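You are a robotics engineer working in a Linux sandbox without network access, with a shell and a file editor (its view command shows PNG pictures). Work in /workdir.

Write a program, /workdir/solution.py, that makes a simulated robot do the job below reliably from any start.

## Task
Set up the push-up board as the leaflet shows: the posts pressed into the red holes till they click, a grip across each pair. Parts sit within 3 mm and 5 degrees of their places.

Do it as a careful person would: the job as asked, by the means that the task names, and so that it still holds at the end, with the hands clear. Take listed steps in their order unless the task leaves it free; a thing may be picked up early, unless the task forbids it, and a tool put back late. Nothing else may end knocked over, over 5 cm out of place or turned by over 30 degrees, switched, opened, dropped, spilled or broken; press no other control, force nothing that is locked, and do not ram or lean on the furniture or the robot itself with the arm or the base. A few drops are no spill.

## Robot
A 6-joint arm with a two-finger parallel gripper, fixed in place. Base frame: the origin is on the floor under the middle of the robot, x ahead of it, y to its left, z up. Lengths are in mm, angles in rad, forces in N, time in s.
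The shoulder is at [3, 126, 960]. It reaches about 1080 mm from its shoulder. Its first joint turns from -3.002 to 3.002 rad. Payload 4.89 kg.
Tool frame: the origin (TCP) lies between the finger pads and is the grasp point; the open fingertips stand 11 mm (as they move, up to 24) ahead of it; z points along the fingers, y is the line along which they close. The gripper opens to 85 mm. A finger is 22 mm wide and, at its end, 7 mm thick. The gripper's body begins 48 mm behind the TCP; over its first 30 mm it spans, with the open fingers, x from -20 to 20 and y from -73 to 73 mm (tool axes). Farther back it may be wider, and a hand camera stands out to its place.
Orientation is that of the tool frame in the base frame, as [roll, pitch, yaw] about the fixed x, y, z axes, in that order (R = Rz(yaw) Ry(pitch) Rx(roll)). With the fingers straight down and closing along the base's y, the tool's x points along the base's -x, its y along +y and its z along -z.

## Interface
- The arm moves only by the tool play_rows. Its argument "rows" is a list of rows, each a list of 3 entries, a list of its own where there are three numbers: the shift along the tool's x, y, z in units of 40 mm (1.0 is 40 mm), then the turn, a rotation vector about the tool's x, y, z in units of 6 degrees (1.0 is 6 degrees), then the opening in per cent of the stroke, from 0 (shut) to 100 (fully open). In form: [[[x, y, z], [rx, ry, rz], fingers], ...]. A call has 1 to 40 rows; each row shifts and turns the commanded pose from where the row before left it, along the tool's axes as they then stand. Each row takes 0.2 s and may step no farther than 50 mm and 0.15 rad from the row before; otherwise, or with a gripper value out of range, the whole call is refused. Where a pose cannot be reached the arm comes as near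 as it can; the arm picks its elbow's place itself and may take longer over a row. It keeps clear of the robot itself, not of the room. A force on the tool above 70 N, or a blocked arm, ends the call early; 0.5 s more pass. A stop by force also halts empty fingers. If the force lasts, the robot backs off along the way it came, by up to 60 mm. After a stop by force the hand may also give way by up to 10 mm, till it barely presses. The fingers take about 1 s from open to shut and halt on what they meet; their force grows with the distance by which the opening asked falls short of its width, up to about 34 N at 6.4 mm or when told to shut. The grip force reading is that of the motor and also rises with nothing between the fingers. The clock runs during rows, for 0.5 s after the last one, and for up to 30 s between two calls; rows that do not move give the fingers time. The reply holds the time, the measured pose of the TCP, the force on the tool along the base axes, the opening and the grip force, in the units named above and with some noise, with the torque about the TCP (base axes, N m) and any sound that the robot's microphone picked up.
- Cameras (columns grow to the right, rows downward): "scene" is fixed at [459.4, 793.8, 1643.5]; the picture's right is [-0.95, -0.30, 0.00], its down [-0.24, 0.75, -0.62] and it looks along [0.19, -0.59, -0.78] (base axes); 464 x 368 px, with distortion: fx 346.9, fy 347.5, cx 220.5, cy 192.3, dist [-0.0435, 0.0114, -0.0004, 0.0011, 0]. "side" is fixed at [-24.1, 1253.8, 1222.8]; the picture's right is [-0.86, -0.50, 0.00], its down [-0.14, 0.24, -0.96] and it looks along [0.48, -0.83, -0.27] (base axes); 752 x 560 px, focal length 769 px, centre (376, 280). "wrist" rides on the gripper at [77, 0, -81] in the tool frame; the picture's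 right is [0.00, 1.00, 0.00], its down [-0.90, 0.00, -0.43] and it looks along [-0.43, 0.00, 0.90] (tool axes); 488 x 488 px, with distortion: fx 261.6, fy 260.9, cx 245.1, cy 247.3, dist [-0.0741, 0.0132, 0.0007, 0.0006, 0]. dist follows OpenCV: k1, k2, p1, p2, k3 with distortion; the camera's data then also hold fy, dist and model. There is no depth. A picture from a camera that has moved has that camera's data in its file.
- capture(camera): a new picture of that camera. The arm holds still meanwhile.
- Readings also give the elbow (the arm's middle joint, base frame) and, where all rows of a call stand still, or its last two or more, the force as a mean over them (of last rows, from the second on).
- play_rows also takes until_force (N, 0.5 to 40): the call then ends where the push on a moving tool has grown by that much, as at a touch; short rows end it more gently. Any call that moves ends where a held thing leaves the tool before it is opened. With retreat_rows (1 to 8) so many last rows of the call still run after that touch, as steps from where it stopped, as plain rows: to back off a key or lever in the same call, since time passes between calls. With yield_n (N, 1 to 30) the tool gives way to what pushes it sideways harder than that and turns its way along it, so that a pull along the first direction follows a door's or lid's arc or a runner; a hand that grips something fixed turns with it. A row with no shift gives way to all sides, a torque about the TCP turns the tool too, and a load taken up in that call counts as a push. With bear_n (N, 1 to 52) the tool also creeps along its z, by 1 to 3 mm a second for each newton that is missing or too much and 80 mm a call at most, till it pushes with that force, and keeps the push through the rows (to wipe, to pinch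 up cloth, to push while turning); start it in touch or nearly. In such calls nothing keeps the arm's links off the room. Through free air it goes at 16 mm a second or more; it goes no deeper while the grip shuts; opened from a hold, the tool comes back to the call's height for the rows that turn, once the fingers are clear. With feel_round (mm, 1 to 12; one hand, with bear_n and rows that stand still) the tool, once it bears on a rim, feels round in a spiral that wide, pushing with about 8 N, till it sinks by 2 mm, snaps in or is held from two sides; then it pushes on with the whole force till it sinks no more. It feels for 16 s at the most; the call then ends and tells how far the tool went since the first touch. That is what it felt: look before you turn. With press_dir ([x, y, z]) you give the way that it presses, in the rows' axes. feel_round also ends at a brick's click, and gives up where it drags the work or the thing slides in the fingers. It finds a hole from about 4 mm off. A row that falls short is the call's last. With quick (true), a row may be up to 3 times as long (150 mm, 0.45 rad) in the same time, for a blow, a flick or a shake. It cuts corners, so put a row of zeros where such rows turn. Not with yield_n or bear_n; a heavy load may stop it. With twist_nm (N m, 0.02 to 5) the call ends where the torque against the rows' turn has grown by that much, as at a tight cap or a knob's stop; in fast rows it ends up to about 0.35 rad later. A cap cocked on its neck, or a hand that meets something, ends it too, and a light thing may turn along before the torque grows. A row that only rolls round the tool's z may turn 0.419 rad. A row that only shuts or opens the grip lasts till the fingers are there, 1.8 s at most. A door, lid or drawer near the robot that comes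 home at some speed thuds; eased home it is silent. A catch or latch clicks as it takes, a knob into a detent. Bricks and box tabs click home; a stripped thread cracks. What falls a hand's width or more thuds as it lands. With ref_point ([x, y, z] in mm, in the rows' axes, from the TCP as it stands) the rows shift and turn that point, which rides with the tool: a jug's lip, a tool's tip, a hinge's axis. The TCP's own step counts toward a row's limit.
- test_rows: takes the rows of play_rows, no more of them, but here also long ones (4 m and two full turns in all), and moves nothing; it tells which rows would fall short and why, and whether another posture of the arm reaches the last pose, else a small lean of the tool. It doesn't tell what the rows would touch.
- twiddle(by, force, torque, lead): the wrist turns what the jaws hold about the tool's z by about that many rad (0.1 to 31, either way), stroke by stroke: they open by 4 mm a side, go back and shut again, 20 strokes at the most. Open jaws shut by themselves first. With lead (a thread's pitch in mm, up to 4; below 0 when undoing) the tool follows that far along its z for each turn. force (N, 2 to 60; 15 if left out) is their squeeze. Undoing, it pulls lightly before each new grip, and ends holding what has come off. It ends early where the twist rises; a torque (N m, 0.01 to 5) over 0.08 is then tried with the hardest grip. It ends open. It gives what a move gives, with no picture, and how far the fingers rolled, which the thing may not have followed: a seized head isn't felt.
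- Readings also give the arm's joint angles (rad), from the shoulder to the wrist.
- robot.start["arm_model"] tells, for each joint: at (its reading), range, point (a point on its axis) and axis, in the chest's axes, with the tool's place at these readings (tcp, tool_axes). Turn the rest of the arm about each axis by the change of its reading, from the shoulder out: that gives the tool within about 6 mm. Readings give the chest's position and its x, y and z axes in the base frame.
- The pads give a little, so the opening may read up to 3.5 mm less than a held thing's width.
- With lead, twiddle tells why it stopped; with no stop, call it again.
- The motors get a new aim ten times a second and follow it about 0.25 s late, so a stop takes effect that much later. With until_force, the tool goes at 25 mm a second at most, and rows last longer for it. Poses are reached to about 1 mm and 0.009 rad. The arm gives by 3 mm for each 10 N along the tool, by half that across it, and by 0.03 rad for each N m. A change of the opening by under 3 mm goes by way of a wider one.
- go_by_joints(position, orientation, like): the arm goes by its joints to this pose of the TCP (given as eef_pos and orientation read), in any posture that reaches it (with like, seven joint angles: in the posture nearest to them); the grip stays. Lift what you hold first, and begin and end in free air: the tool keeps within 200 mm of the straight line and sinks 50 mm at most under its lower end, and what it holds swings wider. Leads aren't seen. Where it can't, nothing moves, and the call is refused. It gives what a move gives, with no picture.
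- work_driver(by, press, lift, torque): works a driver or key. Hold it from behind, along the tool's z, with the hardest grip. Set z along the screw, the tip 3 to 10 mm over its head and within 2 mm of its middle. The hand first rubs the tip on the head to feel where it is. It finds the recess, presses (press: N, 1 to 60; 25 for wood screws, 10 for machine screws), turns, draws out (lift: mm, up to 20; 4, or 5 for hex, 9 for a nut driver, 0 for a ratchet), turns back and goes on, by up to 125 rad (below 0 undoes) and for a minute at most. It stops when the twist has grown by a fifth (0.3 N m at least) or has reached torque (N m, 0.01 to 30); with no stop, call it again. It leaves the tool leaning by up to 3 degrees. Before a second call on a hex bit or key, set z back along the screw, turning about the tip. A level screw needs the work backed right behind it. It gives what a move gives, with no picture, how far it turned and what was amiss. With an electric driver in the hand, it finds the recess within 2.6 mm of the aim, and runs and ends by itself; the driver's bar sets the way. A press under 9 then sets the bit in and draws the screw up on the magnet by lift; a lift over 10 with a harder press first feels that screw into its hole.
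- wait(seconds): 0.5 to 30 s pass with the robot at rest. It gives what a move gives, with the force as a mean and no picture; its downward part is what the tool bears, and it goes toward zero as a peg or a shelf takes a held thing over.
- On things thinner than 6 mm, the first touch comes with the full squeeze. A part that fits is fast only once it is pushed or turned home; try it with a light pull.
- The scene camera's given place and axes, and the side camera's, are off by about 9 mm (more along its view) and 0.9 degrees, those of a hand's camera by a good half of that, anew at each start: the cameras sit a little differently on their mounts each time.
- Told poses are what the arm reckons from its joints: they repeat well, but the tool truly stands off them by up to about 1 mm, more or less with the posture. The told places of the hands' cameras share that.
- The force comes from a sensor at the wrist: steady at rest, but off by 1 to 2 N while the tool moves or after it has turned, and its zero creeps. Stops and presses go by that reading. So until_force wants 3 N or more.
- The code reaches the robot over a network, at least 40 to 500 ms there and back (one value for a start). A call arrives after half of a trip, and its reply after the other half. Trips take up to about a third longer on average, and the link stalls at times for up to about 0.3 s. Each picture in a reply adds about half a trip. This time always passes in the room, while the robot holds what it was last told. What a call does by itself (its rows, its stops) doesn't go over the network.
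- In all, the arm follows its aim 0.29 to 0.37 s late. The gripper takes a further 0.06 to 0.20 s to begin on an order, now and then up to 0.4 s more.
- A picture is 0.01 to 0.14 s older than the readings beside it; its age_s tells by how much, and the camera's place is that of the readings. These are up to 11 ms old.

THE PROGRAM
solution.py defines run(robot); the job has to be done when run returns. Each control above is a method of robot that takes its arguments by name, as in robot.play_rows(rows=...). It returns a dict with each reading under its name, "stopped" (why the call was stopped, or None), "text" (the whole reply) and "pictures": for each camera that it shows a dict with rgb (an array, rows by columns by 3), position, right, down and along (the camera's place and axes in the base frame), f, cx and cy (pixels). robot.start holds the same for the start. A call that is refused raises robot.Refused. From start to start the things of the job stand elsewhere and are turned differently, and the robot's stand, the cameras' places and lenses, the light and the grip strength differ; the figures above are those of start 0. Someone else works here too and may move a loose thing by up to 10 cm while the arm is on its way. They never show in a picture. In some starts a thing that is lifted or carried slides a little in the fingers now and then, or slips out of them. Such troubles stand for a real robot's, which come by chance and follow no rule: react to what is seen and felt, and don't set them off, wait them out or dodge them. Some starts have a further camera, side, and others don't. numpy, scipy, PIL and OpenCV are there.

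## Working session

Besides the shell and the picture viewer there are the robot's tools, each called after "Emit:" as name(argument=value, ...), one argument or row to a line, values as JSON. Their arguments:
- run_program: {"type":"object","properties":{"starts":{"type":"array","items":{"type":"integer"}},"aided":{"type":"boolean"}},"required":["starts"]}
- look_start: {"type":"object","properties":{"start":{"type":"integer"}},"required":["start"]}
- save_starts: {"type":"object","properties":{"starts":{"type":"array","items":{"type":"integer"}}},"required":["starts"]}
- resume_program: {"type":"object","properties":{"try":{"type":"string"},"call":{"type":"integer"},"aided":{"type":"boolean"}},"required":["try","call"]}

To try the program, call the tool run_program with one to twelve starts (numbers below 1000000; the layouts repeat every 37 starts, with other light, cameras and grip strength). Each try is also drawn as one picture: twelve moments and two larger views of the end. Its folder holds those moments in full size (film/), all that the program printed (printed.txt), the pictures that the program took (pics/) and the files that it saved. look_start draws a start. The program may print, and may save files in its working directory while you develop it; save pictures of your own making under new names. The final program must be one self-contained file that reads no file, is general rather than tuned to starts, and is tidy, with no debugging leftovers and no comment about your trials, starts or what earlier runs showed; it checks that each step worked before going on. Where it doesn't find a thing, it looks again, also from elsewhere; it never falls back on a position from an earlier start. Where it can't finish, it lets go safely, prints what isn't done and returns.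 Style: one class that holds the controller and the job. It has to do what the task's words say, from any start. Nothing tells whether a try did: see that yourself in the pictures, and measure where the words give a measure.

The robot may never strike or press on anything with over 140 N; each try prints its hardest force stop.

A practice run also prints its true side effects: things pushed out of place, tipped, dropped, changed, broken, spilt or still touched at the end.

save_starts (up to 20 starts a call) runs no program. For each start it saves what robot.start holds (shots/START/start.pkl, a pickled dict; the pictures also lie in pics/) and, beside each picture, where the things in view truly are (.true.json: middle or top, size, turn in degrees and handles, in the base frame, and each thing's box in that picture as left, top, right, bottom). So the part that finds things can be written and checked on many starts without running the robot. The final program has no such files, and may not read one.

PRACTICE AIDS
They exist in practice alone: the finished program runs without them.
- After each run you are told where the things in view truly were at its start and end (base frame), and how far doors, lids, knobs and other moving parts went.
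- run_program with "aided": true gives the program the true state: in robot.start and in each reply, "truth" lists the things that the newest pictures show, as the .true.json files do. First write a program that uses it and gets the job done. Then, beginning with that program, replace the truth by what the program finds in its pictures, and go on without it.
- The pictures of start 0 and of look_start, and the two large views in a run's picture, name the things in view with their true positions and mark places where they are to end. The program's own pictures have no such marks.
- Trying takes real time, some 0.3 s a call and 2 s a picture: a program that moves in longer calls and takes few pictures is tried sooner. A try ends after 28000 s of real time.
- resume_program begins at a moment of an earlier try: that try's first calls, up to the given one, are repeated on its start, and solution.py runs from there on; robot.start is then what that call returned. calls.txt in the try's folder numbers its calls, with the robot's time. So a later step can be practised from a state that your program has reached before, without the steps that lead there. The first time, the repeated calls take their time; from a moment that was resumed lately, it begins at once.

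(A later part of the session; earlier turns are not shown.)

Emit:
run_program(
  starts=[700,701,702,703,704,705,714,729,751,766,788,803],
)

```text
start 700: the program ran to its end; ended at 329 s after 136 calls; force stops 0; side effects: none; picture: runs/042_start700/film.png
truly, at the start (base frame, mm): handle grip middle [493.0, -180.0, 757.0], turned 63.0 degrees; handle grip middle [788.0, -143.0, 757.0], turned -163.0 degrees; handle post middle [784.0, 497.0, 784.0], turned -149.0 degrees; handle post middle [535.0, 538.0, 789.0], turned -90.0 degrees; handle post middle [422.0, 379.0, 784.0], turned -94.0 degrees; handle post middle [723.0, 568.0, 784.0], turned 165.0 degrees; push-up board middle [580.0, 200.0, 752.0], turned -90.0 degrees; light switch rocker middle [600.0, -436.0, 1143.0], turned to 7.0 degrees (shut -7.0, open 7.0); leaflet middle [808.0, 228.0, 873.0], turned -87.0 degrees
truly, at the end (base frame, mm): handle grip middle [580.0, -43.0, 836.0], turned -180.0 degrees; handle grip middle [579.0, 443.0, 836.0], turned 180.0 degrees; handle post middle [634.0, -43.0, 790.0], turned -117.0 degrees; handle post middle [525.0, 443.0, 790.0], turned -105.0 degrees; handle post middle [524.0, -43.0, 790.0], turned -139.0 degrees; handle post middle [635.0, 443.0, 790.0], turned 171.0 degrees; push-up board middle [579.0, 200.0, 752.0], turned -90.0 degrees; leaflet middle [808.0, 228.0, 873.0], turned -87.0 degrees
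truly, parts that move: light switch rocker turns from -7 (shut) to 7 (open) degrees: 7 at the start, 7 to 7 on the way, 7 at the end
right grip: the grip did not go home
the board is set up

start 701: the program ran to its end; ended at 374 s after 132 calls; force stops 0; side effects: none; picture: runs/042_start701/film.png
truly, at the start (base frame, mm): handle grip middle [532.0, -228.0, 757.0], turned -140.0 degrees; handle grip middle [691.0, -244.0, 757.0], turned -77.0 degrees; handle post middle [431.0, 366.0, 784.0], turned 37.0 degrees; handle post middle [535.0, 538.0, 789.0], turned -90.0 degrees; handle post middle [789.0, 477.0, 784.0], turned -59.0 degrees; handle post middle [818.0, 408.0, 784.0], turned 76.0 degrees
truly, at the end (base frame, mm): handle grip middle [578.0, -43.0, 836.0], turned -180.0 degrees; handle grip middle [580.0, 443.0, 836.0], turned 0.0 degrees; handle post middle [523.0, -43.0, 790.0], turned -7.0 degrees; handle post middle [634.0, 443.0, 790.0], turned -106.0 degrees; handle post middle [524.0, 443.0, 790.0], turned -104.0 degrees; handle post middle [633.0, -43.0, 790.0], turned 46.0 degrees; push-up board middle [579.0, 200.0, 752.0], turned -90.0 degrees
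truly, parts that move: light switch rocker turns from -7 (shut) to 7 (open) degrees: 7 at the start, 7 to 7 on the way, 7 at the end
the board is set up

start 702: the program ran to its end; ended at 307 s after 129 calls; force stops 0; side effects: none; picture: runs/042_start702/film.png
truly, at the start (base frame, mm): handle grip middle [539.0, -188.0, 757.0], turned -96.0 degrees; handle grip middle [756.0, -266.0, 757.0], turned 151.0 degrees; handle post middle [509.0, 423.0, 784.0], turned -12.0 degrees; handle post middle [532.0, 239.0, 784.0], turned -82.0 degrees; handle post middle [705.0, 488.0, 789.0], turned -90.0 degrees; handle post middle [816.0, 477.0, 784.0], turned 11.0 degrees; push-up board middle [680.0, 150.0, 752.0], turned -90.0 degrees
truly, at the end (base frame, mm): handle grip middle [679.0, -91.0, 836.0], turned 0.0 degrees; handle grip middle [680.0, 394.0, 836.0], turned -180.0 degrees; handle post middle [734.0, -91.0, 790.0], turned -56.0 degrees; handle post middle [624.0, -91.0, 790.0], turned -128.0 degrees; handle post middle [734.0, 395.0, 790.0], turned -105.0 degrees; handle post middle [624.0, 395.0, 790.0], turned 41.0 degrees; push-up board middle [679.0, 152.0, 752.0], turned -90.0 degrees; leaflet middle [910.0, 71.0, 873.0], turned -95.0 degrees
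truly, parts that move: light switch rocker turns from -7 (shut) to 7 (open) degrees: 7 at the start, 7 to 7 on the way, 7 at the end
left grip: the grip was halted on its way
the board is set up

start 703: the program ran to its end; ended at 308 s after 128 calls; force stops 0; side effects: none; picture: runs/042_start703/film.png
truly, at the start (base frame, mm): handle grip middle [620.0, -316.0, 757.0], turned -89.0 degrees; handle grip middle [881.0, -284.0, 757.0], turned 135.0 degrees; handle post middle [568.0, 554.0, 784.0], turned -153.0 degrees; handle post middle [685.0, 538.0, 789.0], turned -90.0 degrees; handle post middle [587.0, 330.0, 784.0], turned -13.0 degrees; handle post middle [593.0, 475.0, 784.0], turned -76.0 degrees; light switch rocker middle [750.0, -436.0, 1143.0], turned to 7.0 degrees (shut -7.0, open 7.0)
truly, at the end (base frame, mm): handle grip middle [730.0, 443.0, 836.0], turned 0.0 degrees; handle grip middle [730.0, -42.0, 836.0], turned 180.0 degrees; handle post middle [784.0, 443.0, 790.0], turned 162.0 degrees; handle post middle [674.0, 443.0, 790.0], turned -90.0 degrees; handle post middle [674.0, -43.0, 790.0], turned -43.0 degrees; handle post middle [784.0, -43.0, 790.0], turned -120.0 degrees; push-up board middle [729.0, 200.0, 752.0], turned -90.0 degrees; leaflet middle [993.0, 221.0, 873.0], turned -94.0 degrees
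truly, parts that move: light switch rocker turns from -7 (shut) to 7 (open) degrees: 7 at the start, 7 to 7 on the way, 7 at the end
the board is set up

start 704: the program ran to its end; ended at 344 s after 121 calls; force stops 0; side effects: none; picture: runs/042_start704/film.png
truly, at the start (base frame, mm): handle grip middle [611.0, -130.0, 757.0], turned 24.0 degrees; handle grip middle [781.0, -83.0, 757.0], turned -2.0 degrees; handle post middle [490.0, 507.0, 784.0], turned -80.0 degrees; handle post middle [585.0, 588.0, 789.0], turned -90.0 degrees; handle post middle [920.0, 556.0, 784.0], turned 152.0 degrees; handle post middle [814.0, 456.0, 784.0], turned 51.0 degrees; push-up board middle [630.0, 250.0, 752.0], turned -90.0 degrees
truly, at the end (base frame, mm): handle grip middle [629.0, 7.0, 836.0], turned 0.0 degrees; handle grip middle [629.0, 493.0, 836.0], turned 0.0 degrees; handle post middle [575.0, 493.0, 790.0], turned -94.0 degrees; handle post middle [685.0, 493.0, 790.0], turned -105.0 degrees; handle post middle [574.0, 7.0, 790.0], turned 92.0 degrees; handle post middle [684.0, 7.0, 790.0], turned -39.0 degrees; push-up board middle [629.0, 250.0, 752.0], turned -90.0 degrees
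truly, parts that move: light switch rocker turns from -7 (shut) to 7 (open) degrees: 7 at the start, 7 to 7 on the way, 7 at the end
the board is set up

start 705: the program ran to its end; ended at 325 s after 131 calls; force stops 0; side effects: none; picture: runs/042_start705/film.png
truly, at the start (base frame, mm): handle grip middle [882.0, -328.0, 757.0], turned -147.0 degrees; handle grip middle [716.0, -209.0, 757.0], turned -6.0 degrees; handle post middle [539.0, 222.0, 784.0], turned -176.0 degrees; handle post middle [681.0, 528.0, 784.0], turned 68.0 degrees; handle post middle [837.0, 446.0, 784.0], turned -137.0 degrees; handle post middle [549.0, 527.0, 784.0], turned -6.0 degrees; push-up board middle [680.0, 150.0, 752.0], turned -90.0 degrees
truly, at the end (base frame, mm): handle grip middle [680.0, 393.0, 836.0], turned 180.0 degrees; handle grip middle [679.0, -93.0, 836.0], turned 0.0 degrees; handle post middle [624.0, -93.0, 790.0], turned 139.0 degrees; handle post middle [625.0, 393.0, 790.0], turned 65.0 degrees; handle post middle [734.0, -93.0, 790.0], turned -139.0 degrees; handle post middle [735.0, 393.0, 790.0], turned -21.0 degrees; push-up board middle [679.0, 150.0, 752.0], turned -90.0 degrees; leaflet middle [942.0, 139.0, 873.0], turned -89.0 degrees
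truly, parts that move: light switch rocker turns from -7 (shut) to 7 (open) degrees: 7 at the start, 7 to 7 on the way, 7 at the end
near left post: the post has slid in the fingers
far right post: the post has slid in the fingers
the board is set up

start 714: the program ran to its end; ended at 440 s after 178 calls; force stops 0; side effects: none; picture: runs/042_start714/film.png
truly, at the start (base frame, mm): handle grip middle [437.0, -275.0, 757.0], turned 78.0 degrees; handle grip middle [746.0, -267.0, 757.0], turned 102.0 degrees; handle post middle [362.0, 430.0, 784.0], turned -115.0 degrees; handle post middle [392.0, 220.0, 784.0], turned 174.0 degrees; handle post middle [797.0, 369.0, 757.0], turned 66.0 degrees; handle post middle [712.0, 431.0, 757.0], turned 88.0 degrees; push-up board middle [530.0, 100.0, 752.0], turned -90.0 degrees; leaflet middle [789.0, 76.0, 873.0], turned -96.0 degrees
truly, at the end (base frame, mm): handle grip middle [531.0, -143.0, 836.0], turned -180.0 degrees; handle grip middle [530.0, 342.0, 836.0], turned -180.0 degrees; handle post middle [585.0, 343.0, 790.0], turned -145.0 degrees; handle post middle [475.0, 343.0, 790.0], turned -171.0 degrees; handle post middle [475.0, -143.0, 790.0], turned 63.0 degrees; handle post middle [585.0, -143.0, 790.0], turned -20.0 degrees; push-up board middle [530.0, 100.0, 752.0], turned -90.0 degrees; leaflet middle [789.0, 76.0, 873.0], turned -96.0 degrees
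truly, parts that move: light switch rocker turns from -7 (shut) to 7 (open) degrees: 7 at the start, 7 to 7 on the way, 7 at the end
far right post: the post slipped out of the fingers
the board is set up

start 729: the program ran to its end; ended at 398 s after 147 calls; force stops 0; side effects: none; picture: runs/042_start729/film.png
truly, at the start (base frame, mm): handle grip middle [489.0, -340.0, 757.0], turned 142.0 degrees; handle grip middle [679.0, -236.0, 757.0], turned -106.0 degrees; handle post middle [363.0, 536.0, 784.0], turned -64.0 degrees; handle post middle [728.0, 536.0, 757.0], turned 118.0 degrees; handle post middle [377.0, 187.0, 784.0], turned -65.0 degrees; handle post middle [754.0, 361.0, 784.0], turned 102.0 degrees; leaflet middle [772.0, 84.0, 873.0], turned -97.0 degrees; push-up board middle [530.0, 150.0, 752.0], turned -90.0 degrees
truly, at the end (base frame, mm): handle grip middle [528.0, 393.0, 836.0], turned -180.0 degrees; handle grip middle [529.0, -93.0, 836.0], turned 180.0 degrees; handle post middle [584.0, 393.0, 790.0], turned -79.0 degrees; handle post middle [475.0, -93.0, 790.0], turned -11.0 degrees; handle post middle [585.0, -93.0, 790.0], turned -110.0 degrees; handle post middle [474.0, 393.0, 790.0], turned 72.0 degrees; push-up board middle [529.0, 150.0, 752.0], turned -90.0 degrees; leaflet middle [772.0, 84.0, 873.0], turned -97.0 degrees
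truly, parts that move: light switch rocker turns from -7 (shut) to 7 (open) degrees: 7 at the start, 7 to 7 on the way, 7 at the end
the board is set up

start 751: the program ran to its end; ended at 461 s after 170 calls; force stops 0; side effects: none; picture: runs/042_start751/film.png
truly, at the start (base frame, mm): handle grip middle [437.0, -275.0, 757.0], turned 78.0 degrees; handle grip middle [746.0, -267.0, 757.0], turned 102.0 degrees; handle post middle [362.0, 430.0, 784.0], turned -115.0 degrees; handle post middle [392.0, 220.0, 784.0], turned 174.0 degrees; handle post middle [797.0, 369.0, 757.0], turned 66.0 degrees; handle post middle [712.0, 431.0, 757.0], turned 88.0 degrees; push-up board middle [530.0, 100.0, 752.0], turned -90.0 degrees; leaflet middle [789.0, 76.0, 873.0], turned -96.0 degrees
truly, at the end (base frame, mm): handle grip middle [530.0, -143.0, 836.0], turned -180.0 degrees; handle grip middle [530.0, 343.0, 836.0], turned -180.0 degrees; handle post middle [584.0, 343.0, 790.0], turned -144.0 degrees; handle post middle [474.0, 343.0, 790.0], turned -171.0 degrees; handle post middle [474.0, -143.0, 790.0], turned 78.0 degrees; handle post middle [584.0, -143.0, 790.0], turned 138.0 degrees; push-up board middle [529.0, 100.0, 752.0], turned -90.0 degrees; leaflet middle [789.0, 76.0, 873.0], turned -96.0 degrees
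truly, parts that move: light switch rocker turns from -7 (shut) to 7 (open) degrees: 7 at the start, 7 to 7 on the way, 7 at the end
near left post: the post has slid in the fingers
near right post: the post slipped out of the fingers
right grip: the grip slipped out of the fingers
the board is set up

start 766: the program ran to its end; ended at 366 s after 143 calls; force stops 0; side effects: none; picture: runs/042_start766/film.png
truly, at the start (base frame, mm): handle grip middle [489.0, -340.0, 757.0], turned 142.0 degrees; handle grip middle [679.0, -236.0, 757.0], turned -106.0 degrees; handle post middle [363.0, 536.0, 784.0], turned -64.0 degrees; handle post middle [728.0, 536.0, 757.0], turned 118.0 degrees; handle post middle [377.0, 187.0, 784.0], turned -65.0 degrees; handle post middle [754.0, 361.0, 784.0], turned 102.0 degrees; light switch rocker middle [550.0, -486.0, 1143.0], turned to 7.0 degrees (shut -7.0, open 7.0)
truly, at the end (base frame, mm): handle grip middle [529.0, 393.0, 836.0], turned -180.0 degrees; handle grip middle [530.0, -93.0, 836.0], turned -180.0 degrees; handle post middle [585.0, 393.0, 790.0], turned -79.0 degrees; handle post middle [474.0, -93.0, 790.0], turned -10.0 degrees; handle post middle [584.0, -93.0, 790.0], turned -110.0 degrees; handle post middle [475.0, 393.0, 790.0], turned 72.0 degrees; push-up board middle [529.0, 150.0, 752.0], turned -90.0 degrees; leaflet middle [772.0, 84.0, 873.0], turned -97.0 degrees
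truly, parts that move: light switch rocker turns from -7 (shut) to 7 (open) degrees: 7 at the start, 7 to 7 on the way, 7 at the end
the board is set up

start 788: the program ran to its end; ended at 595 s after 244 calls; force stops 0; side effects: none; picture: runs/042_start788/film.png
truly, at the start (base frame, mm): handle grip middle [437.0, -275.0, 757.0], turned 78.0 degrees; handle grip middle [746.0, -267.0, 757.0], turned 102.0 degrees; handle post middle [362.0, 430.0, 784.0], turned -115.0 degrees; handle post middle [392.0, 220.0, 784.0], turned 174.0 degrees; handle post middle [797.0, 369.0, 757.0], turned 66.0 degrees; handle post middle [712.0, 431.0, 757.0], turned 88.0 degrees; push-up board middle [530.0, 100.0, 752.0], turned -90.0 degrees; leaflet middle [789.0, 76.0, 873.0], turned -96.0 degrees
truly, at the end (base frame, mm): handle grip middle [530.0, -143.0, 836.0], turned -180.0 degrees; handle grip middle [530.0, 343.0, 836.0], turned 180.0 degrees; handle post middle [584.0, 343.0, 790.0], turned -145.0 degrees; handle post middle [474.0, 343.0, 790.0], turned -172.0 degrees; handle post middle [475.0, -143.0, 790.0], turned 124.0 degrees; handle post middle [585.0, -143.0, 790.0], turned 44.0 degrees; push-up board middle [530.0, 100.0, 752.0], turned -90.0 degrees; leaflet middle [789.0, 76.0, 873.0], turned -96.0 degrees
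truly, parts that move: light switch rocker turns from -7 (shut) to 7 (open) degrees: 7 at the start, 7 to 7 on the way, 7 at the end
near left post: the post has slid in the fingers
far right post: the post slipped out of the fingers
near right post: the post slipped out of the fingers
near right post: the post slipped out of the fingers
right grip: the grip did not go home
the board is set up

start 803: the program ran to its end; ended at 354 s after 146 calls; force stops 0; side effects: none; picture: runs/042_start803/film.png
truly, at the start (base frame, mm): handle grip middle [489.0, -340.0, 757.0], turned 142.0 degrees; handle grip middle [679.0, -236.0, 757.0], turned -106.0 degrees; handle post middle [363.0, 536.0, 784.0], turned -64.0 degrees; handle post middle [728.0, 536.0, 757.0], turned 118.0 degrees; handle post middle [377.0, 187.0, 784.0], turned -65.0 degrees; handle post middle [754.0, 361.0, 784.0], turned 102.0 degrees; leaflet middle [772.0, 84.0, 873.0], turned -97.0 degrees; push-up board middle [530.0, 150.0, 752.0], turned -90.0 degrees; light switch rocker middle [550.0, -486.0, 1143.0], turned to 7.0 degrees (shut -7.0, open 7.0)
truly, at the end (base frame, mm): handle grip middle [530.0, 393.0, 836.0], turned -180.0 degrees; handle grip middle [530.0, -93.0, 836.0], turned 180.0 degrees; handle post middle [585.0, 393.0, 790.0], turned -79.0 degrees; handle post middle [474.0, -93.0, 790.0], turned -13.0 degrees; handle post middle [584.0, -93.0, 790.0], turned -110.0 degrees; handle post middle [475.0, 393.0, 790.0], turned 72.0 degrees; push-up board middle [530.0, 150.0, 752.0], turned -90.0 degrees; leaflet middle [772.0, 84.0, 873.0], turned -97.0 degrees
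truly, parts that move: light switch rocker turns from -7 (shut) to 7 (open) degrees: 7 at the start, 7 to 7 on the way, 7 at the end
left grip: the grip was halted on its way
the board is set up
```

```bash
cd /workdir && md5sum solution.py runs/042_start788/solution.py
```

```text
1881d98478af94903086fd1a3b2f78a9  solution.py
1881d98478af94903086fd1a3b2f78a9  runs/042_start788/solution.py
```

View /workdir/runs/042_start788/film.png

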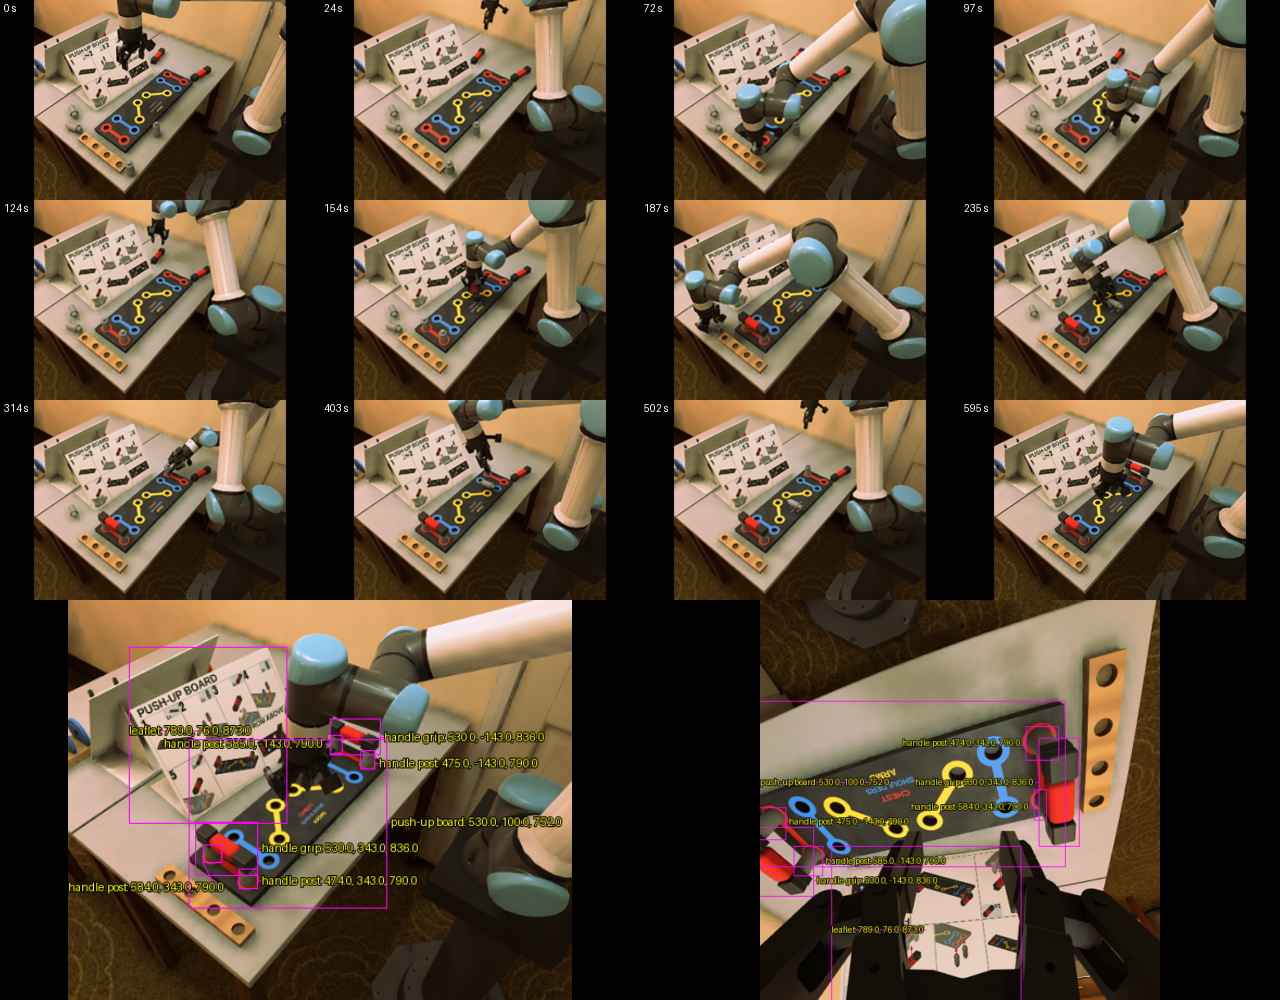

